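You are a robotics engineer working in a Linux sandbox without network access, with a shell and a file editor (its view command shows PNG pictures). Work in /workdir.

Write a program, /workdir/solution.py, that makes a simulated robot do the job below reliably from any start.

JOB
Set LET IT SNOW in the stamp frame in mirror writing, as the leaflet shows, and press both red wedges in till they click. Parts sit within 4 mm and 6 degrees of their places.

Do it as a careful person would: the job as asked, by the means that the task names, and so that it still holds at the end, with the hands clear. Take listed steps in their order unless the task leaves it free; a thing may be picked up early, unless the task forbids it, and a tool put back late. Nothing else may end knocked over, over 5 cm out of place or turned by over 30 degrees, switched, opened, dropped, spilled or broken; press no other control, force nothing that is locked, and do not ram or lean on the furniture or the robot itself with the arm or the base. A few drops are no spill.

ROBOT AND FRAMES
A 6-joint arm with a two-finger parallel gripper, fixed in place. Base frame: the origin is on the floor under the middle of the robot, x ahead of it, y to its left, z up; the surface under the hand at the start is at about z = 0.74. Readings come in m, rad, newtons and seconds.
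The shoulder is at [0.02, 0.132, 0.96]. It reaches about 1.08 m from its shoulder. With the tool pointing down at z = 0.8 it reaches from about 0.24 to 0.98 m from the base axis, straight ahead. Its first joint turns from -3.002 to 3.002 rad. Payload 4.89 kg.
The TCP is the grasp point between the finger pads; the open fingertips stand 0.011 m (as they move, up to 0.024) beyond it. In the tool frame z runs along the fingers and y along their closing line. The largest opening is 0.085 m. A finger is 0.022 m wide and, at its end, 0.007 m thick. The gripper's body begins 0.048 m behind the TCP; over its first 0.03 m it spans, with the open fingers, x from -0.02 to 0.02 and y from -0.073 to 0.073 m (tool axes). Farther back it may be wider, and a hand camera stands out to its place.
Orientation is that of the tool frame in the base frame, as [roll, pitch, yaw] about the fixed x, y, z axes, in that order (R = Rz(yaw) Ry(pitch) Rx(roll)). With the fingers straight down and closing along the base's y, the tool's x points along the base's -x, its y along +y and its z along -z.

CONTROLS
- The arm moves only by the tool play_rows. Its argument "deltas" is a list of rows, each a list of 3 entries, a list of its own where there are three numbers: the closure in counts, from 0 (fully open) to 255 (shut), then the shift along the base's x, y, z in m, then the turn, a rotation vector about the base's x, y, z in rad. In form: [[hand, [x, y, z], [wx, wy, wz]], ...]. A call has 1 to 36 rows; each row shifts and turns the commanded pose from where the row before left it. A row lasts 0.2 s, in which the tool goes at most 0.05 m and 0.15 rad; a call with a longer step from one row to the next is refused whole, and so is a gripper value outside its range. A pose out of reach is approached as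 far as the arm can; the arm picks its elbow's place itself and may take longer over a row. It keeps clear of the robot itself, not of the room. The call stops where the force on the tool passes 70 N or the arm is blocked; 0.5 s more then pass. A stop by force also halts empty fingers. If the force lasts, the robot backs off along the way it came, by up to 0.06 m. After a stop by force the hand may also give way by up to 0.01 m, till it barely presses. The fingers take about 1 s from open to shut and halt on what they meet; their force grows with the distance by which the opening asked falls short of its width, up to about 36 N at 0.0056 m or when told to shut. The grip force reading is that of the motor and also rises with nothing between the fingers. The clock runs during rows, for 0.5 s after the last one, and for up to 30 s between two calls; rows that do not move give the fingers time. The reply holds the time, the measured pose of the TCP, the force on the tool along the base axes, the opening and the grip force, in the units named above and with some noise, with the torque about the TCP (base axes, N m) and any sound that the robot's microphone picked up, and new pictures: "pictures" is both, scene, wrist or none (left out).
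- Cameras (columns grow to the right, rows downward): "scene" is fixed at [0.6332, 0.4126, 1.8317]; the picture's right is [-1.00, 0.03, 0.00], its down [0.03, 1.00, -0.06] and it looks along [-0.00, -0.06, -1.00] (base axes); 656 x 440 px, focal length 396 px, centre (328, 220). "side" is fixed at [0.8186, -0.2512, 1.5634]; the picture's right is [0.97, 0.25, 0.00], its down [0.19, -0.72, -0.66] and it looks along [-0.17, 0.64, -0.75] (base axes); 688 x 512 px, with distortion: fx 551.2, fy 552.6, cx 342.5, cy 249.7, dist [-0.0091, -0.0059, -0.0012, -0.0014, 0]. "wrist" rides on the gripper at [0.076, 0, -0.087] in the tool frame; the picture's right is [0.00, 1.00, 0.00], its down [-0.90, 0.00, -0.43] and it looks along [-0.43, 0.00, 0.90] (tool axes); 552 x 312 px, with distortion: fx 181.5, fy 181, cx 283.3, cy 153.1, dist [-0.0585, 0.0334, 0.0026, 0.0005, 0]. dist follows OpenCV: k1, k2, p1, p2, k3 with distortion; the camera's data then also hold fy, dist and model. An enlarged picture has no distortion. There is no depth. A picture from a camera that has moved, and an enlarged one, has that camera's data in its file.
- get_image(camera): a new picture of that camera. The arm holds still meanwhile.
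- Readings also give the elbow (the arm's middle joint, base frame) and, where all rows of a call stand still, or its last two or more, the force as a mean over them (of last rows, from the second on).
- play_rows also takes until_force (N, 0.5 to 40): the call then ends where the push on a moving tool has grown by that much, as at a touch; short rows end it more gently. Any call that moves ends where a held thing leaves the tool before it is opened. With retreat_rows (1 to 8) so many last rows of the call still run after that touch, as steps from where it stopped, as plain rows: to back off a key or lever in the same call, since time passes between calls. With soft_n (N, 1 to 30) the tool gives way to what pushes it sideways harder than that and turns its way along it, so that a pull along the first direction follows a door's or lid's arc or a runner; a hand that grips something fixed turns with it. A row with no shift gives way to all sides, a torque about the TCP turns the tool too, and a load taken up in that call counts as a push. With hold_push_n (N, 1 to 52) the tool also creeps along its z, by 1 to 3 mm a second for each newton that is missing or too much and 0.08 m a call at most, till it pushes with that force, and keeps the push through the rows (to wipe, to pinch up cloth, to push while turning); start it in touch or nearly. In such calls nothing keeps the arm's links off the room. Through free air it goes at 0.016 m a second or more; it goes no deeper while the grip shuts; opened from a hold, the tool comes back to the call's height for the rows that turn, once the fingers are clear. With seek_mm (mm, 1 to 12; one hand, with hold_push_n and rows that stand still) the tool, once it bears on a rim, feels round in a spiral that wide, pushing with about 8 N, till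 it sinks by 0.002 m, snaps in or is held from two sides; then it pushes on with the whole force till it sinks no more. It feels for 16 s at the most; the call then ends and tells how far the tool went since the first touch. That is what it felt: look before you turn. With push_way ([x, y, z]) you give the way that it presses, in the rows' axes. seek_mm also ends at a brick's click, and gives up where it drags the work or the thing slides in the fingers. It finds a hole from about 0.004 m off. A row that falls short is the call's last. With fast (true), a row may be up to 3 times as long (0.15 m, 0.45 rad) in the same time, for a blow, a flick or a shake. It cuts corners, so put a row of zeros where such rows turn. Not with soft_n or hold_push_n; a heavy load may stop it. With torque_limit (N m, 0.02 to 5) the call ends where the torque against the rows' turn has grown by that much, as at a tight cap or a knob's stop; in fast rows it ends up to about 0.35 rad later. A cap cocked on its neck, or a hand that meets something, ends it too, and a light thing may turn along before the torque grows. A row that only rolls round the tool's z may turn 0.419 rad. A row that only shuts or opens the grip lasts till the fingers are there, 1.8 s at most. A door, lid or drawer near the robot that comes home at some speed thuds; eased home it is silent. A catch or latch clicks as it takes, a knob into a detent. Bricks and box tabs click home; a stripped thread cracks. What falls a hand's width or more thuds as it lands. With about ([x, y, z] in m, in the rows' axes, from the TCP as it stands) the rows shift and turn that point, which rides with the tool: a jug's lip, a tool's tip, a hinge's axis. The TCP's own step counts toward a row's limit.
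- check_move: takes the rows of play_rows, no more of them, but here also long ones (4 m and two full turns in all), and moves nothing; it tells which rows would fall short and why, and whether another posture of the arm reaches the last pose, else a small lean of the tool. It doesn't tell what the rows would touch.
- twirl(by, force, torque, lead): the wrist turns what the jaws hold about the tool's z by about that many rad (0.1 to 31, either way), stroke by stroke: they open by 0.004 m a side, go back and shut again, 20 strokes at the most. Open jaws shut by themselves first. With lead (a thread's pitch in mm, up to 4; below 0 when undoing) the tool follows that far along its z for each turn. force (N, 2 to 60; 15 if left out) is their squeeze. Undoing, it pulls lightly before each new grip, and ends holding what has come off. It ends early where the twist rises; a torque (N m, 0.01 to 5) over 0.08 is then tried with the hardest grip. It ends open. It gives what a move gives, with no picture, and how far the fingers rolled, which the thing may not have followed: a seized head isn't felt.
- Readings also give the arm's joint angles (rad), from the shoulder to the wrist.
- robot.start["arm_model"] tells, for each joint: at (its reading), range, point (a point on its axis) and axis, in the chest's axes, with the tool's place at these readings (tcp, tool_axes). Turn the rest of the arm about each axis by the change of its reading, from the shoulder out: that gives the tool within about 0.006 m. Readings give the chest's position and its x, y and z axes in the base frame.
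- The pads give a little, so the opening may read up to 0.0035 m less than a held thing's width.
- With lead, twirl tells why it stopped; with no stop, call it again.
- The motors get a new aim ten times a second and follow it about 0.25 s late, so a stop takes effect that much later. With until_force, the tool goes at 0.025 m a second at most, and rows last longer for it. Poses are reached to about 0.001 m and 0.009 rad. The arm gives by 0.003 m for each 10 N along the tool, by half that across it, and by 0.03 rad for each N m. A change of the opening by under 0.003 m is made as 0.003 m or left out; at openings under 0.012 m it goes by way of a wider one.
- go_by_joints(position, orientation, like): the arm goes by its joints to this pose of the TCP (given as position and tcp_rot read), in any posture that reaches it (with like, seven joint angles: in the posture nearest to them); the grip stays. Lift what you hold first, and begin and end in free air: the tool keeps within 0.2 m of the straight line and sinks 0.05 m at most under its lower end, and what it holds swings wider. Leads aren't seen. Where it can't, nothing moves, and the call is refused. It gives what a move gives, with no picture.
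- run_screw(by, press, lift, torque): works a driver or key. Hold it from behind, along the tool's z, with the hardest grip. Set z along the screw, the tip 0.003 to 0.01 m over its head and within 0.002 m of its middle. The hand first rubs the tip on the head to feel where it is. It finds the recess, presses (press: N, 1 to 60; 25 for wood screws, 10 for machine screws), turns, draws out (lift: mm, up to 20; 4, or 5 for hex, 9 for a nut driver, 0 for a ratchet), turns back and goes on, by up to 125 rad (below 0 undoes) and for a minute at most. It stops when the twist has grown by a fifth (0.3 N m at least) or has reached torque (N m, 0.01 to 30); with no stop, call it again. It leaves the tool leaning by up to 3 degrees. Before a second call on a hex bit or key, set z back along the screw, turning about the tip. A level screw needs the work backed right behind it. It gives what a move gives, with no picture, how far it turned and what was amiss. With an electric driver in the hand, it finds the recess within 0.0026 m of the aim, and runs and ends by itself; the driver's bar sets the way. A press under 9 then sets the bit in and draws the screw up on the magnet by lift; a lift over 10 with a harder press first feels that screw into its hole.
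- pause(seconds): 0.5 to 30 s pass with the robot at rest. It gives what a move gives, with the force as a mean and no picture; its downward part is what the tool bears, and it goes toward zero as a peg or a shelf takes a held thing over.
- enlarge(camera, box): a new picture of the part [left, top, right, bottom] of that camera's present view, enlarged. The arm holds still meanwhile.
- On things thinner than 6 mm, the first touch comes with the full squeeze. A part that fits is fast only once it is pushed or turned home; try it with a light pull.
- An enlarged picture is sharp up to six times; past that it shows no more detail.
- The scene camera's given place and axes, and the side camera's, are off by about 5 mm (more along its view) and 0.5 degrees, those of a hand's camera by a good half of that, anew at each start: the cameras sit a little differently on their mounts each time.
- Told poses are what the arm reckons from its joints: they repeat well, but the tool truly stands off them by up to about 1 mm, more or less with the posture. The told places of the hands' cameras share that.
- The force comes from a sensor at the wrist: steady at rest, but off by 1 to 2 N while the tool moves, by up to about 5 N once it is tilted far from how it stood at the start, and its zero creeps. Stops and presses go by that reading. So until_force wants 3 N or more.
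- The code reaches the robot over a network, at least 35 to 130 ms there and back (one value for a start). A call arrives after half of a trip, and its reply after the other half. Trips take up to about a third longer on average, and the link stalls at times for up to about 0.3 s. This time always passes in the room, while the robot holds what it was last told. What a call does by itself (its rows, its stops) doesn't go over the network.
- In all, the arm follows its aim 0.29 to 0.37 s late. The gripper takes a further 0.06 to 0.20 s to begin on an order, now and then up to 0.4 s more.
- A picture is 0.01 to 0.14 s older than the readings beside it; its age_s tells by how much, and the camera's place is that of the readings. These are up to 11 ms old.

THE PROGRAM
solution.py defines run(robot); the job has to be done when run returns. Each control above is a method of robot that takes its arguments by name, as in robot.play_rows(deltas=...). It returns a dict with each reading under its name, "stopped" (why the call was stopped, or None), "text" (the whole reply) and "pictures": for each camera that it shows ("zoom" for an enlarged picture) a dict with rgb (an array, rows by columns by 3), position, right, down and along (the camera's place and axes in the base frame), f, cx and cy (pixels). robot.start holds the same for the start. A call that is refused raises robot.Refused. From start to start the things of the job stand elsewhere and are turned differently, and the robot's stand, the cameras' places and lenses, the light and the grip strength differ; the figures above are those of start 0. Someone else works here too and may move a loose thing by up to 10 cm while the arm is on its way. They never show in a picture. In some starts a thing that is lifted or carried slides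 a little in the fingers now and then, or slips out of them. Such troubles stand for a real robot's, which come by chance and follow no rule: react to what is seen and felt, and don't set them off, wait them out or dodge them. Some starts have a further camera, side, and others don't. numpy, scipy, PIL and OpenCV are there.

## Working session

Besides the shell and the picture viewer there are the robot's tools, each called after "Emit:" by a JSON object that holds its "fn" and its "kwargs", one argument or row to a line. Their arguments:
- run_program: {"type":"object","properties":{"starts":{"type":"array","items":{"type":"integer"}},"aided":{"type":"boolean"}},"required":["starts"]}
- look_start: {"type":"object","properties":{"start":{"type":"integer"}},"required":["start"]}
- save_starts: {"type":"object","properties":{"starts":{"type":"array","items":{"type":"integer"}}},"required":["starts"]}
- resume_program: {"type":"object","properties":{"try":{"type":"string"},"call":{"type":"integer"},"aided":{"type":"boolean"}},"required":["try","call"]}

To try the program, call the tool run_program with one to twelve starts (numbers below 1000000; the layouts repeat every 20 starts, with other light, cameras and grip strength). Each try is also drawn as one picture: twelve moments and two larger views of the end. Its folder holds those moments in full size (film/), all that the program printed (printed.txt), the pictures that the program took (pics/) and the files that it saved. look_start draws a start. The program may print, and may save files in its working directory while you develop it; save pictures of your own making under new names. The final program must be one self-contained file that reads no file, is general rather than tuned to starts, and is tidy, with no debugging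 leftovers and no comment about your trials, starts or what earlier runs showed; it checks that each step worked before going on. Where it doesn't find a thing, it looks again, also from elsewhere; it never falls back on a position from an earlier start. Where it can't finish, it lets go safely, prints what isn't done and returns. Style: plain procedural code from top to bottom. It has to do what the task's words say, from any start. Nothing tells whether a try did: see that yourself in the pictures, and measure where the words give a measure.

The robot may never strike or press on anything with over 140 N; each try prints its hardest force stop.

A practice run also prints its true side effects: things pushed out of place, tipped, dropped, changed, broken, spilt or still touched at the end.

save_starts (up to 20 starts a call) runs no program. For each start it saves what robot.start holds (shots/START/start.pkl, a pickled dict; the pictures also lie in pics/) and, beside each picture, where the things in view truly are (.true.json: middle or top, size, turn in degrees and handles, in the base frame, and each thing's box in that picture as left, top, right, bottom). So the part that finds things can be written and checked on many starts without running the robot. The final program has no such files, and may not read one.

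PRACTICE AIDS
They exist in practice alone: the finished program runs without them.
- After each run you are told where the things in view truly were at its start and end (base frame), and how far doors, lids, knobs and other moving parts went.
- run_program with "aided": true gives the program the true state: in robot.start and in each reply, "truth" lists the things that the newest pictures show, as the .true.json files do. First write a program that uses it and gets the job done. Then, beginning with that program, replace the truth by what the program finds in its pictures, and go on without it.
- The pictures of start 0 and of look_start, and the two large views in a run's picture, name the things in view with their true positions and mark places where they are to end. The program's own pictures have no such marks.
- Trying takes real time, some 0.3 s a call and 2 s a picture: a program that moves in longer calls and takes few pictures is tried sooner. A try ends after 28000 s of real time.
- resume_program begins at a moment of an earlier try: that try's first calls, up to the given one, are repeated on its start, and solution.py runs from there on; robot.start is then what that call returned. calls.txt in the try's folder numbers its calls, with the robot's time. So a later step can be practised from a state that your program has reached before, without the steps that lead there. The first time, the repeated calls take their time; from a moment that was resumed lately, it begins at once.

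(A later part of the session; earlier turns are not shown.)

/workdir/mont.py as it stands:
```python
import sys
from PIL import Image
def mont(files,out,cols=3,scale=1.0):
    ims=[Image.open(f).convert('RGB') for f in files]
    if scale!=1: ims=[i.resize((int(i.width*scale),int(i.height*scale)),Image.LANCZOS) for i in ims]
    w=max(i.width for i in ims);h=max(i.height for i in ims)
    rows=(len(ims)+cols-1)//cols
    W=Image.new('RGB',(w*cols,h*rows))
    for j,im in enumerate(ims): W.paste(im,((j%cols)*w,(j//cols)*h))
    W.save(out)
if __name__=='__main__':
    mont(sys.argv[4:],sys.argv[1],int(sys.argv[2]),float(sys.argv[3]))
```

Emit:
{"fn": "run_program", "kwargs": {
  "starts": [1],
  "aided": true
}}

```text
start 1: the program ran to its end; ended at 92 s after 49 calls; force stops 0; side effects: none; picture: runs/008_start1/film.png
truly, at the start (base frame, m): stamp frame middle [0.612, -0.171, 0.749], turned -62.0 degrees; letter l stamp middle [0.547, 0.061, 0.759], turned 11.0 degrees; letter e stamp middle [0.526, -0.384, 0.759], turned 175.0 degrees; letter t stamp middle [0.632, 0.178, 0.759], turned 84.0 degrees; blank spacer middle [0.639, -0.33, 0.757], turned -131.0 degrees; letter i stamp middle [0.559, -0.524, 0.759], turned -101.0 degrees; letter t stamp middle [0.578, 0.173, 0.759], turned 144.0 degrees; snowflake stamp middle [0.504, 0.086, 0.759], turned 89.0 degrees; letter s stamp middle [0.538, -0.48, 0.759], turned -102.0 degrees; letter n stamp middle [0.523, 0.162, 0.759], turned -106.0 degrees; letter o stamp middle [0.581, -0.369, 0.759], turned 62.0 degrees; letter w stamp middle [0.653, 0.129, 0.759], turned 76.0 degrees; snowflake stamp middle [0.52, -0.326, 0.759], turned -88.0 degrees; spacing bar middle [0.698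, 0.125, 0.752], turned -92.0 degrees; spacing bar middle [0.699, -0.453, 0.752], turned -90.0 degrees; locking wedge middle [0.565, 0.111, 0.753], turned -36.0 degrees
truly, at the end (base frame, m): stamp frame middle [0.612, -0.171, 0.749], turned -62.0 degrees; letter l stamp middle [0.547, 0.061, 0.759], turned 11.0 degrees; letter e stamp middle [0.526, -0.384, 0.759], turned 175.0 degrees; letter t stamp middle [0.632, 0.178, 0.759], turned 84.0 degrees; blank spacer middle [0.43, -0.129, 0.752], turned 90.0 degrees; letter i stamp middle [0.559, -0.524, 0.759], turned -101.0 degrees; letter t stamp middle [0.578, 0.173, 0.759], turned 144.0 degrees; snowflake stamp middle [0.504, 0.086, 0.759], turned 89.0 degrees; letter s stamp middle [0.538, -0.48, 0.759], turned -102.0 degrees; letter n stamp middle [0.473, -0.128, 0.754], turned 90.0 degrees; letter o stamp middle [0.581, -0.369, 0.759], turned 62.0 degrees; letter w stamp middle [0.653, 0.129, 0.759], turned 76.0 degrees; snowflake stamp middle [0.52, -0.326, 0.759], turned -88.0 degrees; spacing bar middle [0.47, -0.18, 0.757], turned 180.0 degrees; spacing bar middle [0.699, -0.453, 0.752], turned -90.0 degrees; locking wedge middle [0.565, 0.111, 0.753], turned -36.0 degrees
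letter n stamp t=7.9 [0.5229, 0.161, 0.7837] [-3.14, 0.0, -1.85] F [0.2, 0.1, 0.3] M [-0.03, 0.01, 0.02] w 0.03 37.9 None
blank spacer t=30.3 [0.6387, -0.3314, 0.7829] [3.14, 0.0, -2.283] F [0.0, -0.1, 0.4] M [0.01, -0.01, -0.01] w 0.03 37.8 None
spacing bar t=54.0 [0.6978, 0.1241, 0.7775] [3.136, -0.005, -1.611] F [0.3, 0.1, 0.5] M [-0.03, 0.04, 0.03] w 0.0181 38.1 None
[ 4.69066938e-17  7.66044443e-01 -6.42787610e-01] [-3.93593894e-17 -6.42787610e-01 -7.66044443e-01]
 t=73.4 [0.4499, -0.1002, 0.8001] [-3.14, 0.698, 1.572] F [-1.7, -1.1, 0.3] M [0.13, -0.2, 0.11] w 0.0851 0.1 None
 t=84.9 [0.53, -0.2002, 0.7995] [3.14, 0.705, -1.573] F [-0.1, -0.1, 0.2] M [0.03, -0.01, 0.04] w 0.0851 0.0 None
 t=91.4 [0.4492, -0.0501, 0.7901] [3.138, -0.963, -1.569] F [-3.1, -2.0, -0.4] M [0.12, -0.26, 0.29] w 0.0851 0.1 None
clock: 91.4
position: [0.4492, -0.0501, 0.7901]
tcp_rot: [3.138, -0.963, -1.569]
wrist_force: [-3.1, -2.0, -0.4]
moment: [0.12, -0.26, 0.29]
grip_width: 0.0851
grip_force: 0.1
joint angles: [0.037, 0.56, 0.0, 2.403, 2.908, 2.532, -1.503]
elbow: [0.2861, 0.015, 1.3199]
joints allow a turn about the tool's z of: [4.538, -1.396]
chest position: [0.0001, 0.0001, 0.96]
chest axes: [[1.0, 0.0, 0.0], [0.0, 1.0, 0.0], [0.0, 0.0, 1.0]]
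```

```bash
cd /workdir; python3 mont.py pics/a.png 2 1.3 runs/008_start1/pics/*zoom.png
```

```text
(no output)
```

View /workdir/pics/a.png

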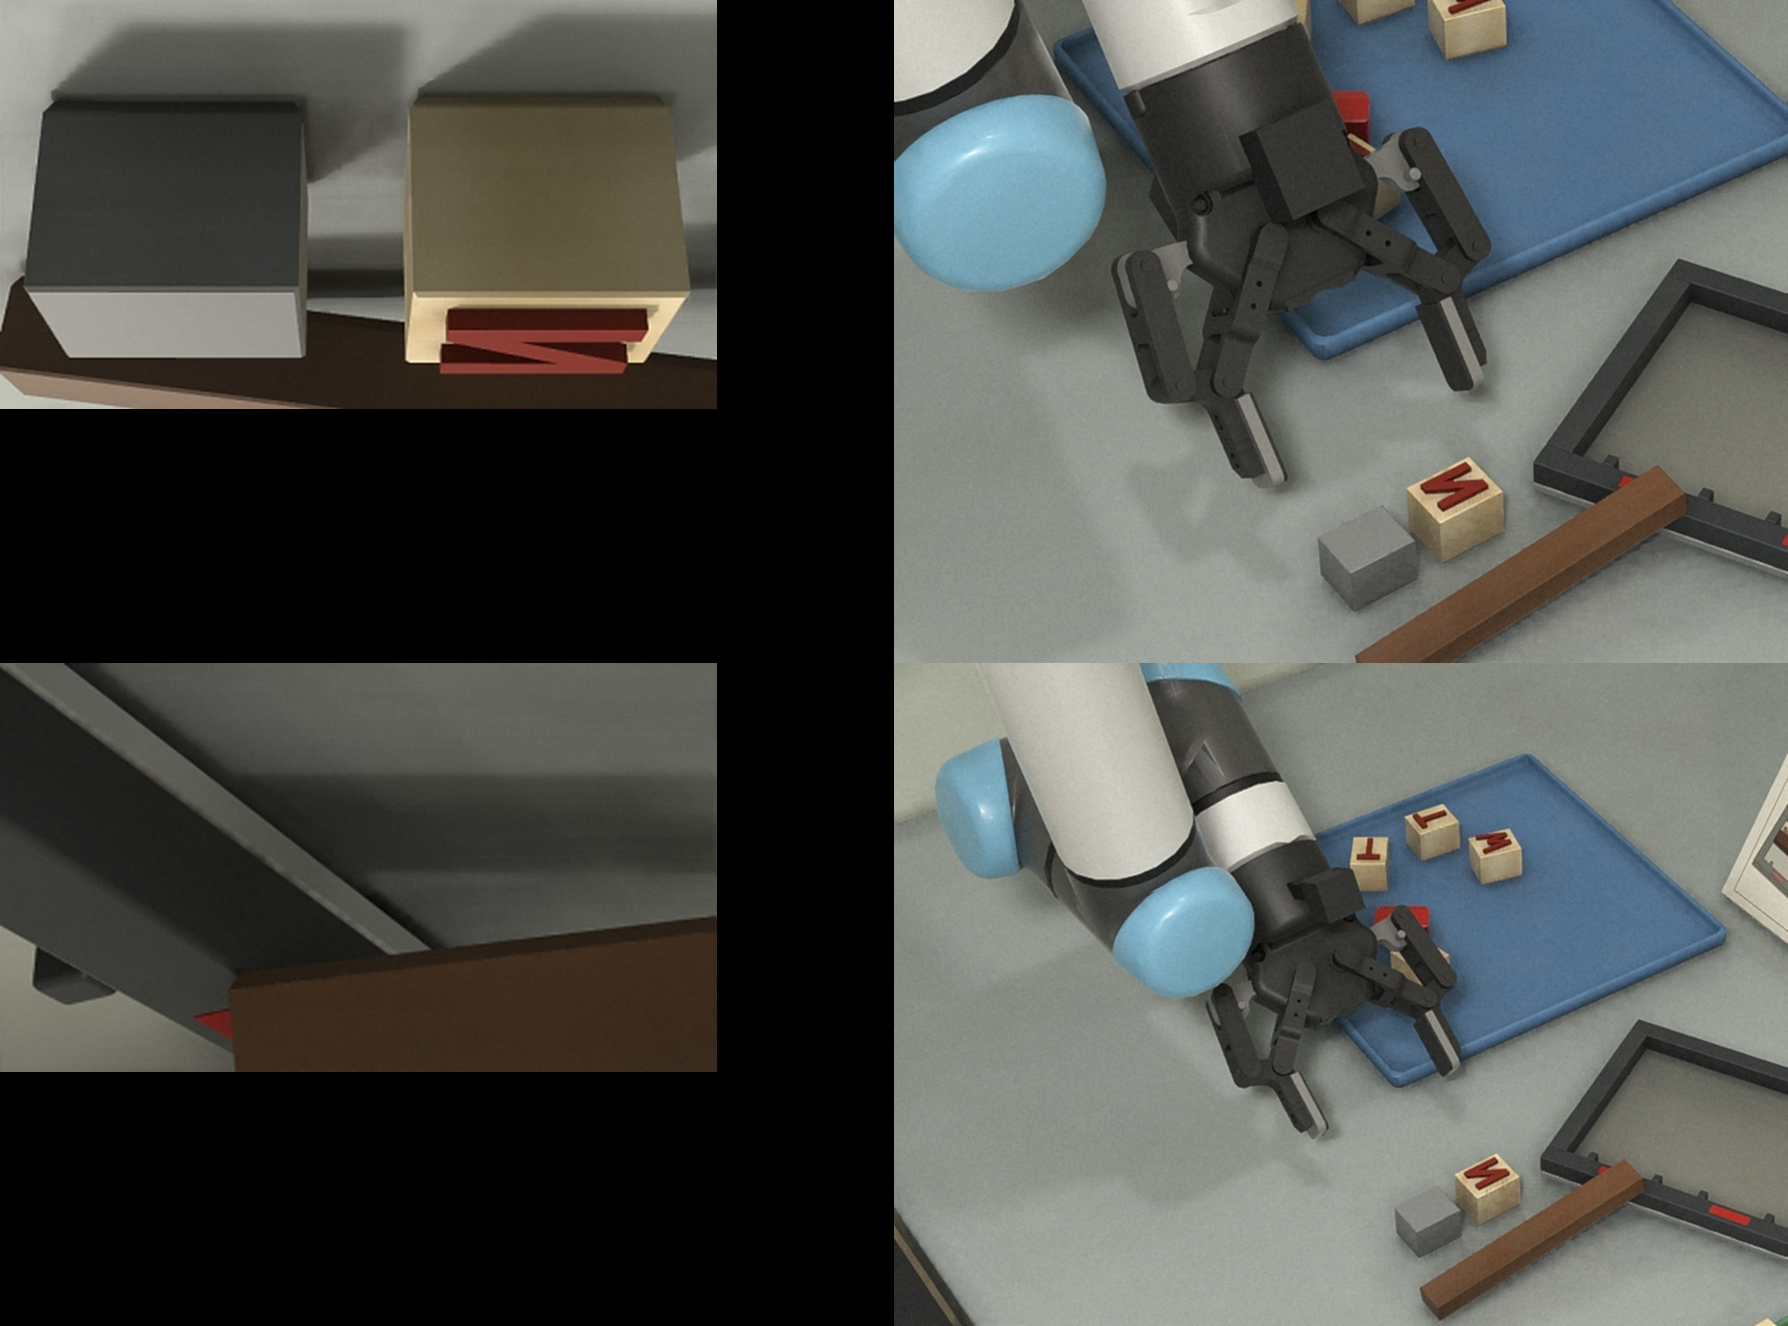

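```bash
cd /workdir && ls && cat src/a_models.py && cat src/b_fit.py && cat dev.py
```

```text
dev.py
e1.py
e2.py
e3.py
e4.py
e5.py
explib.py
mont.py
mount1.pkl
pics
runs
shots
solution.py
src
start0
v1.py
v2.py
v3.py
v4.py
v5.py
"""Sets LET IT SNOW in the stamp frame in mirror writing and presses both wedges home.

Poses are 4 x 4 matrices in the base frame, in metres.  The origin of a part is the middle of its
body; the origin of the frame is the middle of its floor, with the red marks on the -y side.
"""
from itertools import product
from types import SimpleNamespace

import cv2
import numpy as np
from scipy.optimize import least_squares
from scipy.spatial.transform import Rotation

MM = 0.001
DEG = np.pi / 180
X, Y, Z = np.eye(3)


# ---------------------------------------------------------------- geometry

def pose(position=(0, 0, 0), rotvec=(0, 0, 0)):
    matrix = np.eye(4)
    matrix[:3, :3] = Rotation.from_rotvec(rotvec).as_matrix()
    matrix[:3, 3] = position
    return matrix


def inverse(matrix):
    return np.linalg.inv(matrix)


def carry(matrix, points):
    return np.asarray(points) @ matrix[:3, :3].T + matrix[:3, 3]


def shifted(matrix, shift):
    return pose(shift) @ matrix


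def turned(matrix, rotvec, pivot=None):
    """The pose turned about the base's axes, round its own origin or round a pivot."""
    pivot = matrix[:3, 3] if pivot is None else pivot
    return pose(pivot, rotvec) @ pose(-pivot) @ matrix


def rotvec_between(start, end):
    return Rotation.from_matrix(end[:3, :3] @ start[:3, :3].T).as_rotvec()


def apart(first, second):
    """The level distance between two poses."""
    return np.linalg.norm(first[:2, 3] - second[:2, 3])


def heading(vector):
    return np.arctan2(vector[1], vector[0])


def level(angle):
    return np.array([np.cos(angle), np.sin(angle), 0.0])


def wrap(angle):
    return (angle + np.pi) % (2 * np.pi) - np.pi


def unit(vector):
    return vector / np.maximum(np.linalg.norm(vector, axis=-1, keepdims=True), 1e-12)


def solid(rings, middle=(0, 0, 0)):
    """A convex body through level rectangles, each given as (z, half x, half y) in mm."""
    signs = np.array([[1, 1], [-1, 1], [-1, -1], [1, -1]])
    corners = np.array([[[*(sign * ring[1:]), ring[0]] for sign in signs] for ring in np.array(rings, float)])
    corners = (corners + middle) * MM
    bands = [[unit(np.cross(low[(k + 1) % 4] - low[k], high[k] - low[k])) for k in range(4)]
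             for low, high in zip(corners, corners[1:])]
    faces = [[-Z] * 4] + bands + [[Z] * 4]
    edges = [(ring[k], ring[(k + 1) % 4], faces[i][k], faces[i + 1][k])
             for i, ring in enumerate(corners) for k in range(4)]
    edges += [(corners[i][k], corners[i + 1][k], band[k - 1], band[k])
              for i, band in enumerate(bands) for k in range(4)]
    normals = np.array([-Z, Z] + [normal for band in bands for normal in band])
    corners = corners.reshape(-1, 3)
    return SimpleNamespace(corners=corners, edges=edges, normals=normals, offsets=(corners @ normals.T).max(0))


def box(x, y, z):
    """A box over three (low, high) ranges in mm."""
    half = np.ptp(x) / 2, np.ptp(y) / 2
    return solid([(z[0], *half), (z[1], *half)], (np.mean(x), np.mean(y), 0))


def outline(half_x, half_y, z, middle=(0, 0)):
    """The four edges of a level rectangle in mm that is seen from above."""
    return [(a, b, Z, Z) for a, b, _, _ in solid([(z, half_x, half_y), (z + 1, half_x, half_y)], (*middle, 0)).edges[:4]]


def model(solids, edges, spacing):
    """Points spread along the edges, with the solids that may hide them."""
    rows = []
    for a, b, first, second in edges:
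        length = np.linalg.norm(b - a)
        count = int(round(length / spacing))
        rows += [(a + (b - a) * (k + 0.5) / count, (b - a) / count * 0.35, first, second) for k in range(count)]
    points, spans, first, second = np.array(rows).transpose(1, 0, 2)
    return SimpleNamespace(solids=solids, points=points, spans=spans, first=first, second=second)


def part_model(rings, spacing=4 * MM):
    body = solid(rings)
    shape = model([body], body.edges, spacing)
    shape.half = body.corners.max(0)
    return shape


# ---------------------------------------------------------------- the things of the job

FLOOR = 6 * MM
WALL = 12 * MM
INSIDE_X, INSIDE_Y = 73 * MM, 57 * MM
POCKET_X = 36 * MM
TRAY_FLOOR = 4.5 * MM
RELIEF = 3.5 * MM

BLOCK = part_model([(-12, 12, 15), (11.4, 12, 15), (12, 11.4, 14.4)])
BAR = part_model([(-7.5, 72.5, 9), (7.5, 72.5, 9)], 6 * MM)
WEDGE = part_model([(-12, 15.6, 5.6), (-4, 18, 8), (11, 18, 8), (12, 17, 7)], 3 * MM)

WALLS = [box((-85, 85), (57, 69), (0, 12)), box((-85, 85), (-69, -57), (0, 12)),
         box((-85, -73), (-69, 69), (0, 12)), box((73, 85), (-69, 69), (0, 12))]
FRAME = model(WALLS, outline(85, 69, 11.7) + outline(73, 57, 11.7) + outline(73, 57, 0) + outline(85, 69, 0)
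              + outline(12, 3, 12.2, (-36, -63)) + outline(12, 3, 12.2, (36, -63)), 6 * MM)


# ---------------------------------------------------------------- pictures

def make_view(picture, camera_pose):
    """A picture without distortion, with its camera's pose."""
    rgb = cv2.GaussianBlur(picture["rgb"].astype(np.float32), (0, 0), 0.7) + 10
    return SimpleNamespace(rgb=rgb, pose=camera_pose, f=picture["f"],
                           centre=np.array([picture["cx"], picture["cy"]]), size=np.array(rgb.shape[1::-1]))


def told_pose(picture):
    matrix = pose(picture["position"])
    axes = np.column_stack([picture["right"], picture["down"], picture["along"]])
    matrix[:3, :3] = Rotation.from_matrix(axes).as_matrix()
    return matrix


def project(view, points):
    local = (np.asarray(points) - view.pose[:3, 3]) @ view.pose[:3, :3]
    return view.centre + view.f * local[..., :2] / np.maximum(local[..., 2:], 0.01)


def onto_plane(view, pixels, height):
    flat = (np.asarray(pixels, float) - view.centre) / view.f
    rays = np.concatenate([flat, np.ones_like(flat[..., :1])], -1) @ view.pose[:3, :3].T
    return view.pose[:3, 3] + rays * (height - view.pose[2, 3]) / np.minimum(rays[..., 2:], -0.2)


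def in_picture(view, pixels, border=0):
    return ((pixels >= border) & (pixels < view.size - border)).all(-1)


def sample(image, pixels):
    """The image's values at a two-dimensional grid of pixels."""
    return cv2.remap(image, (pixels - 0.5).astype(np.float32), None, cv2.INTER_LINEAR, borderMode=cv2.BORDER_REPLICATE)


def pixel_size(view, point):
    return max((point - view.pose[:3, 3]) @ view.pose[:3, 2], 0.01) / view.f


def hidden(points, eye, solids, where, margin):
    """Which points the solids hide from the eye, when grown by the margin."""
    local = inverse(where)
    points, eye = carry(local, points), carry(local, eye)
    result = np.zeros(len(points), bool)
    for body in solids:
        room = body.offsets + margin - points @ body.normals.T
        rate = (eye - points) @ body.normals.T
        rate[np.abs(rate) < 1e-9] = 1e-9
        enter = np.where(rate < 0, room / rate, 0).max(1)
        leave = np.where(rate > 0, room / rate, 1).min(1)
        result |= np.maximum(enter, 0) < np.minimum(leave, 1)
    return result


# ---------------------------------------------------------------- fitting a shape to the edges in a picture

CONTRASTS = np.float32([[1 / 3, 1 / 3, 1 / 3], [1.5, -1.5, 0], [0, 1.5, -1.5]]).T
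STEP = 0.5


def edge_profiles(view, shape, where, reach, blockers):
    """For each visible edge point: its pixel, the way across the edge, and the contrast along that way."""
    eye = view.pose[:3, 3]
    points = carry(where, shape.points)
    sight = unit(eye - points) @ where[:3, :3]
    first, second = (sight * shape.first).sum(1) > 0.03, (sight * shape.second).sum(1) > 0.03
    pixels = project(view, points)
    spans = project(view, points + shape.spans @ where[:3, :3].T) - pixels
    keep = (first | second) & in_picture(view, pixels, 3) & (np.linalg.norm(spans, axis=1) > 0.4)
    keep &= ~hidden(points, eye, shape.solids, where, -0.4 * MM)
    for solids, place in blockers:
        keep &= ~hidden(points, eye, solids, place, 1 * MM)
    if keep.sum() < 8:
        return None
    pixels, spans = pixels[keep], spans[keep]
    across = unit(spans[:, ::-1] * [1, -1])
    half = int((reach / pixel_size(view, where[:3, 3]) + 2) / STEP)
    offsets = np.arange(-half - 1, half + 2) * STEP
    line = pixels[:, None] + across[:, None] * offsets[:, None]
    rgb = np.mean([sample(view.rgb, line + spans[:, None] * along) for along in np.linspace(-1, 1, 5)], 0)
    around = cv2.GaussianBlur(rgb, (0, 1), 6 / STEP, borderType=cv2.BORDER_REPLICATE)[:, 1:-1]
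    slope = np.linalg.norm((rgb[:, 2:] - rgb[:, :-2]) / around @ CONTRASTS, axis=2) / (2 * STEP)
    return SimpleNamespace(view=view, points=shape.points[keep], pixels=pixels, across=across, half=half,
                           slope=slope, rim=(first != second)[keep])


def edge_offsets(edges, spread):
    """The offset in pixels of the likeliest edge at each point, and how clear it is (0 to 1)."""
    slope = edges.slope
    peaks = (slope[:, 1:-1] >= slope[:, :-2]) & (slope[:, 1:-1] > slope[:, 2:])
    offsets = np.arange(1 - edges.half, edges.half) * STEP
    clear = slope[:, 1:-1] ** 2 / (slope[:, 1:-1] ** 2 + 0.02 ** 2)
    best = (peaks * clear * slope[:, 1:-1] ** 0.3 * np.exp(-0.5 * (offsets / spread) ** 2)).argmax(1)
    rows = np.arange(len(slope))
    before, at, after = slope[rows, best], slope[rows, best + 1], slope[rows, best + 2]
    fine = np.clip(0.5 * (before - after) / np.minimum(before - 2 * at + after, -1e-9), -0.5, 0.5)
    return offsets[best] + fine * STEP, (clear * peaks)[rows, best]


def displaced(where, twist):
    return shifted(turned(where, twist[3:]), twist[:3])


def edge_rates(edges, where, freedoms):
    """How many pixels each edge point moves across its edge for each freedom."""
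    moved = [project(edges.view, carry(displaced(where, 0.01 * twist), edges.points)) for twist in freedoms]
    return np.stack([((pixels - edges.pixels) * edges.across).sum(1) * 100 for pixels in moved], 1)


def shift_freedom(vector):
    return np.r_[vector, 0, 0, 0]


def turn_freedom(rotvec):
    return np.r_[0, 0, 0, rotvec]


def search(view, shape, where, freedoms, counts, blockers=()):
    """The best pose on a grid that reaches as far as each freedom's length to both sides."""
    freedoms = np.array(freedoms)
    radius = np.linalg.norm(shape.points, axis=1).max()
    reach = np.linalg.norm(np.linalg.norm(freedoms * [1, 1, 1, radius, radius, radius], axis=1))
    edges = edge_profiles(view, shape, where, 1.3 * reach, blockers)
    if edges is None:
        return where
    rates = edge_rates(edges, where, freedoms) / STEP
    blur = max(1.0, 0.7 * max(np.abs(rates[:, k]).mean() / (counts[k] // 2) for k in range(len(counts))))
    contrast = (edges.slope / (edges.slope + 0.05)).astype(np.float32)
    contrast = cv2.GaussianBlur(contrast, (0, 1), blur) - cv2.GaussianBlur(contrast, (0, 1), 4 * blur + 6)
    grid = np.array(list(product(*[np.linspace(-1, 1, count) for count in counts])), np.float32)
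    index = np.clip(np.rint(grid @ rates.T.astype(np.float32)).astype(int) + edges.half, 0, 2 * edges.half)
    scores = contrast[np.arange(len(rates)), index].sum(1)
    return displaced(where, grid[scores.argmax()] @ freedoms)


def refine(views, shape, where, freedoms, blockers=()):
    """The pose drawn onto the nearest edges, and the share of the shape's rim that lies on one."""
    freedoms = np.array(freedoms)
    for tolerance in np.array([1.0, 0.7, 0.45, 0.3, 0.25]) * MM:
        rates, misses, weights, rim = [], [], [], []
        for view in views:
            edges = edge_profiles(view, shape, where, 3 * tolerance, blockers)
            if edges is not None:
                size = pixel_size(view, where[:3, 3])
                spread = max(tolerance / size, 0.7)
                offsets, clear = edge_offsets(edges, spread)
                rates.append(edge_rates(edges, where, freedoms) / spread)
                misses.append(offsets / spread)
                weights.append(clear / (1 + (offsets / spread) ** 4))
                rim.append(edges.rim | ~edges.rim.any())
        if not rates:
            return where, 0.0
        rates, misses, weights, rim = (np.concatenate(part) for part in (rates, misses, weights, rim))
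        normal = rates.T @ (rates * weights[:, None]) + 0.5 * np.eye(len(freedoms))
        where = displaced(where, np.linalg.solve(normal, rates.T @ (weights * misses)) @ freedoms)
    return where, float(weights[rim].mean())


def resting(slide, spin, rise=0.0):
    """The freedoms of a thing that lies on something."""
    freedoms = [shift_freedom(X * slide), shift_freedom(Y * slide), turn_freedom(Z * spin)]
    return freedoms + [shift_freedom(Z * rise)] if rise else freedoms
import pickle,glob,json,time
for f in sorted(glob.glob('/workdir/src/[a-y]_*.py')): exec(compile(open(f).read(),f,'exec'))
def toolT(p): T=pose(p[0]); T[:3,:3]=p[1]; return T
def draw(rgb,view,items,scale=1):
    im=cv2.resize(rgb,None,fx=scale,fy=scale,interpolation=cv2.INTER_CUBIC) if scale!=1 else rgb.copy()
    im=np.ascontiguousarray(im)
    for shape,where,label in items:
        e=edge_profiles(view,shape,where,1*MM,())
        if e is None: continue
        for p in e.pixels: cv2.circle(im,tuple(((p*scale-.5)*16).astype(int)),14,(0,255,255),-1,cv2.LINE_AA,4)
        if label: cv2.putText(im,label,tuple((e.pixels.min(0)*scale).astype(int)),0,0.5,(255,255,0),1,cv2.LINE_AA)
    return im
def save(ims,f='/workdir/pics/a.png',cols=3):
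    h=max(i.shape[0] for i in ims);w=max(i.shape[1] for i in ims);rows=-(-len(ims)//cols)
    W=np.zeros((h*rows,w*cols,3),np.uint8)
    for j,i in enumerate(ims): W[(j//cols)*h:(j//cols)*h+i.shape[0],(j%cols)*w:(j%cols)*w+i.shape[1]]=i
    cv2.imwrite(f,W[...,::-1])
np.set_printoptions(precision=3,suppress=True,linewidth=160)
```

```bash
cd /workdir && cat explib.py && cat v3.py && cat mont.py && cat shots/0/pics/000_scene.true.json | head -80
```

```text
import numpy as np, pickle
from scipy.spatial.transform import Rotation as Rot
class Arm:
    def __init__(s,robot):
        s.r=robot; s.last=robot.start; s.hand=0; s.log=[]
    def pose(s):
        return np.array(s.last["position"]), Rot.from_euler("xyz",s.last["tcp_rot"]).as_matrix()
    def rows(s,rows,**k):
        s.last=s.r.play_rows(deltas=rows,**k); return s.last
    def go(s,p,R=None,step=0.04,hand=None,still=1,**k):
        if hand is not None: s.hand=hand
        p0,R0=s.pose(); R=R0 if R is None else R
        d=np.array(p)-p0; w=Rot.from_matrix(R@R0.T).as_rotvec()
        n=max(1,int(np.ceil(max(np.linalg.norm(d)/step,np.linalg.norm(w)/0.14))))
        rows=[[s.hand,list(d/n),list(w/n)]]*n+[[s.hand,[0,0,0],[0,0,0]]]*still
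        for i in range(0,len(rows),36): s.rows(rows[i:i+36],**k)
        return s.last
    def grip(s,h):
        s.hand=h; return s.rows([[h,[0,0,0],[0,0,0]]]*2)
    def zoom(s,cam,box,tag=""):
        r=s.r.enlarge(camera=cam,box=box); s.log.append((tag,{k:v for k,v in r.items()},s.pose())); return r
    def shot(s,cam,tag=""):
        r=s.r.get_image(camera=cam); s.log.append((tag,{k:v for k,v in r.items()},s.pose())); return r
    def save(s,f="log.pkl"): pickle.dump(s.log,open(f,"wb"))
    def say(s,t=""):
        l=s.last; print(t,"t=%.1f"%l["clock"],l["position"],l["tcp_rot"],"F",l["wrist_force"],"M",l["moment"],"w",l["grip_width"],l["grip_force"],l["stopped"])
def down(yaw):
    c,s=np.cos(yaw),np.sin(yaw)
    return np.array([[c,s,0],[s,-c,0],[0,0,-1.0]])
def thing(r,name,k=0): return [t for t in r["truth"] if t["name"]==name][k]
def look_at(a,P,half,tag="",cam="wrist"):
    c=a.camdata()
    d=np.array(P)-c["position"]; z=d@c["along"]
    u=c["cx"]+c["f"]*(d@c["right"])/z; v=c["cy"]+c["f"]*(d@c["down"])/z
    h=c["f"]*half/z; w=h*552/312
    return a.zoom("wrist",[max(0,int(u-w)),max(0,int(v-h)),min(552,int(u+w)),min(312,int(v+h))],tag)
def camdata(s):
    p,R=s.pose()
    return dict(position=p+R@[0.0763,0,-0.086],right=R@[0,1,0],down=R@[-.9023,0,-.4311],along=R@[-.4311,0,.9023],f=181.5,cx=283.3,cy=153.1)
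Arm.camdata=camdata
exec(open('dev.py').read())
L=[x for r in ('004','006','007') for x in pickle.load(open(f'runs/{r}_start1/log.pkl','rb')) if 'zoom' in x[1]['pictures'] and x[0]!='side']
A=[];b=[]
for t,r,p in L:
    A.append(np.c_[p[1],np.eye(3)[:,:2]]); b.append(r['pictures']['zoom']['position']-p[0])
s=np.linalg.lstsq(np.vstack(A),np.concatenate(b),rcond=None)[0]; print(s*1000,(np.vstack(A)@s-np.concatenate(b)).reshape(-1,3).std(0)*1000)
print(np.array([Rotation.from_matrix((inverse(toolT(p))@told_pose(r['pictures']['zoom']))[:3,:3]).as_rotvec() for t,r,p in L]).std(0))
L=L[:7]
mount=inverse(toolT(L[0][2]))@told_pose(L[0][1]['pictures']['zoom'])
F0=pose([0.612,-0.171,0.746],Z*-62*DEG)
obs=[];ims=[]
for t,r,p in L:
    T=toolT(p); v=make_view(r['pictures']['zoom'],T@mount); t0=time.time()
    F=search(v,FRAME,F0,resting(8*MM,2*DEG,5*MM),(17,17,5,5))
    F,sc=refine([v],FRAME,F,resting(3*MM,2*DEG,3*MM)+[turn_freedom(X*DEG),turn_freedom(Y*DEG)])
    print(F[:3,3]*1000,Rotation.from_matrix(F[:3,:3]).as_euler('xyz',degrees=True),sc,time.time()-t0)
    e=edge_profiles(v,FRAME,F,2*MM,()); off,cl=edge_offsets(e,1.5)
    obs.append((T,v,e,off,cl)); ims.append(draw(r['pictures']['zoom']['rgb'],v,[(FRAME,F,'')],1.5))
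def res(x,full=False):
    M=mount@pose(x[:3],x[3:6]); F=pose([F0[0,3]+x[6],F0[1,3]+x[7],F0[2,3]],Z*(-62*DEG+x[8])); out=[]
    for T,v,e,off,cl in obs:
        v.pose=T@M
        d=((project(v,carry(F,e.points))-e.pixels)*e.across).sum(1)-off
        if full:
            rate=[((project(v,carry(F,e.points+a*MM))-project(v,carry(F,e.points)))*e.across).sum(1) for a in (X,Y)]
            out.append((e.points,d,cl,rate))
        else: out.append(d*np.sqrt(cl))
    return out if full else np.concatenate(out)
s=least_squares(res,np.zeros(9),loss='cauchy',f_scale=0.5,x_scale=0.001)
print(s.x*1000,np.median(np.abs(s.fun))); M=mount@pose(s.x[:3],s.x[3:6]); print(M); pickle.dump(M,open('mount1.pkl','wb'))
from collections import defaultdict
D=defaultdict(list)
for P,d,cl,rate in res(s.x,True):
    for k in range(len(P)):
        a=int(abs(rate[1][k])>abs(rate[0][k]))
        if cl[k]>.7: D[('xy'[a],round(P[k,a]*1000,1),round(P[k,2]*1000,1))].append(-d[k]/rate[a][k])
for k in sorted(D): print(k,len(D[k]),np.percentile(D[k],[25,50,75])+k[1])
save(ims[2:6],cols=2)
import sys
from PIL import Image
def mont(files,out,cols=3,scale=1.0):
    ims=[Image.open(f).convert('RGB') for f in files]
    if scale!=1: ims=[i.resize((int(i.width*scale),int(i.height*scale)),Image.LANCZOS) for i in ims]
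    w=max(i.width for i in ims);h=max(i.height for i in ims)
    rows=(len(ims)+cols-1)//cols
    W=Image.new('RGB',(w*cols,h*rows))
    for j,im in enumerate(ims): W.paste(im,((j%cols)*w,(j//cols)*h))
    W.save(out)
if __name__=='__main__':
    mont(sys.argv[4:],sys.argv[1],int(sys.argv[2]),float(sys.argv[3]))
{"time_s": 0.0, "things": [{"name": "stamp frame", "centre": [0.642, 0.411, 0.749], "size": [0.17, 0.138, 0.018], "yaw": 132.0, "tilt": 0, "foot_top_z": [0.74, 0.758], "box": [284, 210, 363, 290]}, {"name": "letter l stamp", "centre": [0.482, 0.471, 0.759], "size": [0.024, 0.03, 0.028], "yaw": -106.0, "tilt": 0, "foot_top_z": [0.745, 0.772], "box": [376, 264, 390, 276]}, {"name": "letter e stamp", "centre": [0.843, 0.279, 0.759], "size": [0.024, 0.03, 0.028], "yaw": -177.0, "tilt": 0, "foot_top_z": [0.745, 0.772], "box": [243, 197, 254, 209]}, {"name": "letter t stamp", "centre": [0.371, 0.577, 0.759], "size": [0.024, 0.03, 0.028], "yaw": 4.0, "tilt": 0, "foot_top_z": [0.745, 0.772], "box": [420, 302, 432, 315]}, {"name": "blank spacer", "centre": [0.829, 0.205, 0.757], "size": [0.024, 0.03, 0.024], "yaw": -161.0, "tilt": 0, "foot_top_z": [0.745, 0.769], "box": [247, 169, 260, 184]}, {"name": "letter i stamp", "centre": [0.837, 0.407, 0.754], "size": [0.024, 0.03, 0.028], "yaw": -48.0, "tilt": 0, "foot_top_z": [0.74, 0.768], "box": [245, 243, 260, 257]}, {"name": "letter t stamp", "centre": [0.407, 0.611, 0.759], "size": [0.024, 0.03, 0.028], "yaw": -127.0, "tilt": 0, "foot_top_z": [0.745, 0.772], "box": [405, 314, 421, 329]}, {"name": "snowflake stamp", "centre": [0.534, 0.573, 0.759], "size": [0.024, 0.03, 0.028], "yaw": -37.0, "tilt": 0, "foot_top_z": [0.745, 0.772], "box": [358, 301, 372, 316]}, {"name": "letter s stamp", "centre": [0.871, 0.1, 0.759], "size":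 [0.024, 0.03, 0.028], "yaw": -69.0, "tilt": 0, "foot_top_z": [0.745, 0.772], "box": [231, 132, 245, 146]}, {"name": "letter n stamp", "centre": [0.438, 0.659, 0.759], "size": [0.024, 0.03, 0.028], "yaw": -150.0, "tilt": 0, "foot_top_z": [0.745, 0.772], "box": [395, 332, 409, 348]}, {"name": "letter o stamp", "centre": [0.823, 0.138, 0.759], "size": [0.024, 0.03, 0.028], "yaw": 11.0, "tilt": 0, "foot_top_z": [0.745, 0.772], "box": [250, 145, 262, 159]}, {"name": "letter w stamp", "centre": [0.454, 0.59, 0.759], "size": [0.024, 0.03, 0.028], "yaw": -134.0, "tilt": 0, "foot_top_z": [0.745, 0.772], "box": [388, 307, 403, 322]}, {"name": "snowflake stamp", "centre": [0.894, 0.146, 0.759], "size": [0.024, 0.03, 0.028], "yaw": -152.0, "tilt": 0, "foot_top_z": [0.745, 0.772], "box": [223, 148, 237, 163]}, {"name": "spacing bar", "centre": [0.51, 0.722, 0.752], "size": [0.145, 0.018, 0.015], "yaw": 139.0, "tilt": 0, "foot_top_z": [0.745, 0.76], "box": [353, 344, 399, 385]}, {"name": "spacing bar", "centre": [0.948, 0.258, 0.752], "size": [0.145, 0.018, 0.015], "yaw": -44.0, "tilt": 0, "foot_top_z": [0.745, 0.76], "box": [190, 176, 233, 217]}, {"name": "locking wedge", "centre": [0.617, 0.625, 0.753], "size": [0.036, 0.016, 0.024], "yaw": -51.0, "tilt": 90, "foot_top_z": [0.745, 0.761], "box": [328, 320, 342, 336]}]}
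```

View /workdir/start0/pics/000_scene.png

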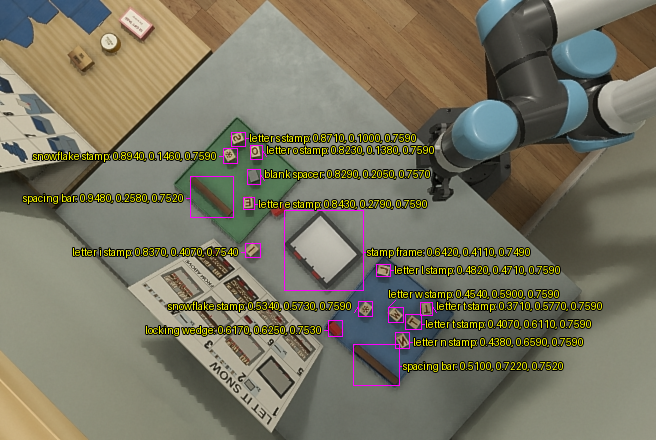

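```bash
cd /workdir && python3 mont.py pics/all_a.png 3 0.9 shots/{0,1,2,3,4,5,6,7,8}/pics/000_scene.png && python3 mont.py pics/all_b.png 3 0.9 shots/{9,10,11,12,13,14,15,16,17,18,19}/pics/000_scene.png; ls runs runs/*/ | head -80; cat v4.py v5.py; nproc; free -g
```

```text
runs:
002_start0
003_start1
004_start1
005_start1
006_start1
007_start1
008_start1

runs/002_start0/:
calls.txt
film
film.png
pics
printed.txt
solution.py

runs/003_start1/:
calls.txt
film
film.png
pics
printed.txt
solution.py

runs/004_start1/:
calls.txt
film
film.png
log.pkl
pics
printed.txt
solution.py

runs/005_start1/:
calls.txt
film
film.png
pics
printed.txt
solution.py

runs/006_start1/:
calls.txt
film
film.png
lat.pkl
log.pkl
pics
printed.txt
solution.py

runs/007_start1/:
calls.txt
film
film.png
log.pkl
pics
printed.txt
solution.py

runs/008_start1/:
calls.txt
film
film.png
log.pkl
pics
printed.txt
solution.py
exec(open('dev.py').read())
L=pickle.load(open('runs/004_start1/log.pkl','rb'))
P=[(told_pose(list(r['pictures'].values())[0]),toolT(p)) for t,r,p in L]
for i in (1,2,3,5,7,9,11): print('cam',(P[i+1][0]-P[i][0])[:3,3]*1000,rotvec_between(P[i][0],P[i+1][0])*1000,'tcp',(P[i+1][1]-P[i][1])[:3,3]*1000,rotvec_between(P[i][1],P[i+1][1])*1000)
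M=pickle.load(open('mount1.pkl','rb'))
from collections import defaultdict
D=defaultdict(list);ims=[]
for t,r,p in pickle.load(open('runs/006_start1/log.pkl','rb')):
    if t['name']=='w2': continue
    pic=r['pictures']['zoom'];v=make_view(pic,toolT(p)@M)
    shape=BAR if 'bar' in t['name'] else WEDGE if 'wedge' in t['name'] else BLOCK
    W=pose([*t['centre'][:2],0.7445+(shape.half[2] if shape is not WEDGE else 0.008)],Z*t['yaw']*DEG)
    best=[]
    for s in ((1,-1) if shape is WEDGE else (0,)):
        W1=search(v,shape,W@pose(rotvec=X*s*np.pi/2),resting(3*MM,3*DEG),(13,13,7))
        best.append(refine([v],shape,W1,resting(MM,DEG,MM if shape is not BAR else 0))[::-1])
    sc,W1=max(best,key=lambda b:b[0]); print(t['name'],(W1-W)[:3,3]*1000,round(np.degrees(heading(W1[:3,0]))-t['yaw'],2),[round(b[0],2) for b in best])
    e=edge_profiles(v,shape,W1,2*MM,()); off,cl=edge_offsets(e,0.6*MM/pixel_size(v,W1[:3,3]))
    rate=[((project(v,carry(W1,e.points+a*MM))-e.pixels)*e.across).sum(1) for a in (X,Y,Z)]
    if shape is not BLOCK: ims.append(draw(pic['rgb'],v,[(shape,W1,'')]))
    for k in range(len(off)):
        if shape is BAR and abs(e.points[k,0])>.072: print('   end',e.points[k]*1000,off[k]/rate[0][k])
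save(ims)
exec(open('dev.py').read())
M=pickle.load(open('mount1.pkl','rb'))
L6=pickle.load(open('runs/006_start1/log.pkl','rb'));L7=pickle.load(open('runs/007_start1/log.pkl','rb'))
ims=[]
for name in ('letter n stamp','blank spacer'):
    t,r,p=[x for x in L6 if x[0]['name']==name][0]; _,r2,p2=[x for x in L7 if x[0]==name+' pre'][0]
    vs=[make_view(r['pictures']['zoom'],toolT(p)@M),make_view(r2['pictures']['zoom'],toolT(p2)@M)]
    W=pose([t['centre'][0],t['centre'][1]-0.0012,0.7575],Z*t['yaw']*DEG)
    W,sc=refine(vs,BLOCK,W,resting(MM,DEG,MM)); print(name,W[:3,3],sc)
    for v,rr in zip(vs,(r,r2)):
        print('  single',refine([v],BLOCK,W,resting(MM,DEG,MM))[0][:3,3]*1000)
        ims.append(draw(rr['pictures']['zoom']['rgb'],v,[(BLOCK,W,'')],3)[100:900,450:1250])
save(ims,cols=4)
cv2.imwrite('pics/a.png',cv2.resize(cv2.imread('pics/a.png'),None,fx=.62,fy=.62,interpolation=cv2.INTER_AREA))
2
               total        used        free      shared  buff/cache   available
Mem:               3           0           3           0           0           3
Swap:              0           0           0
```

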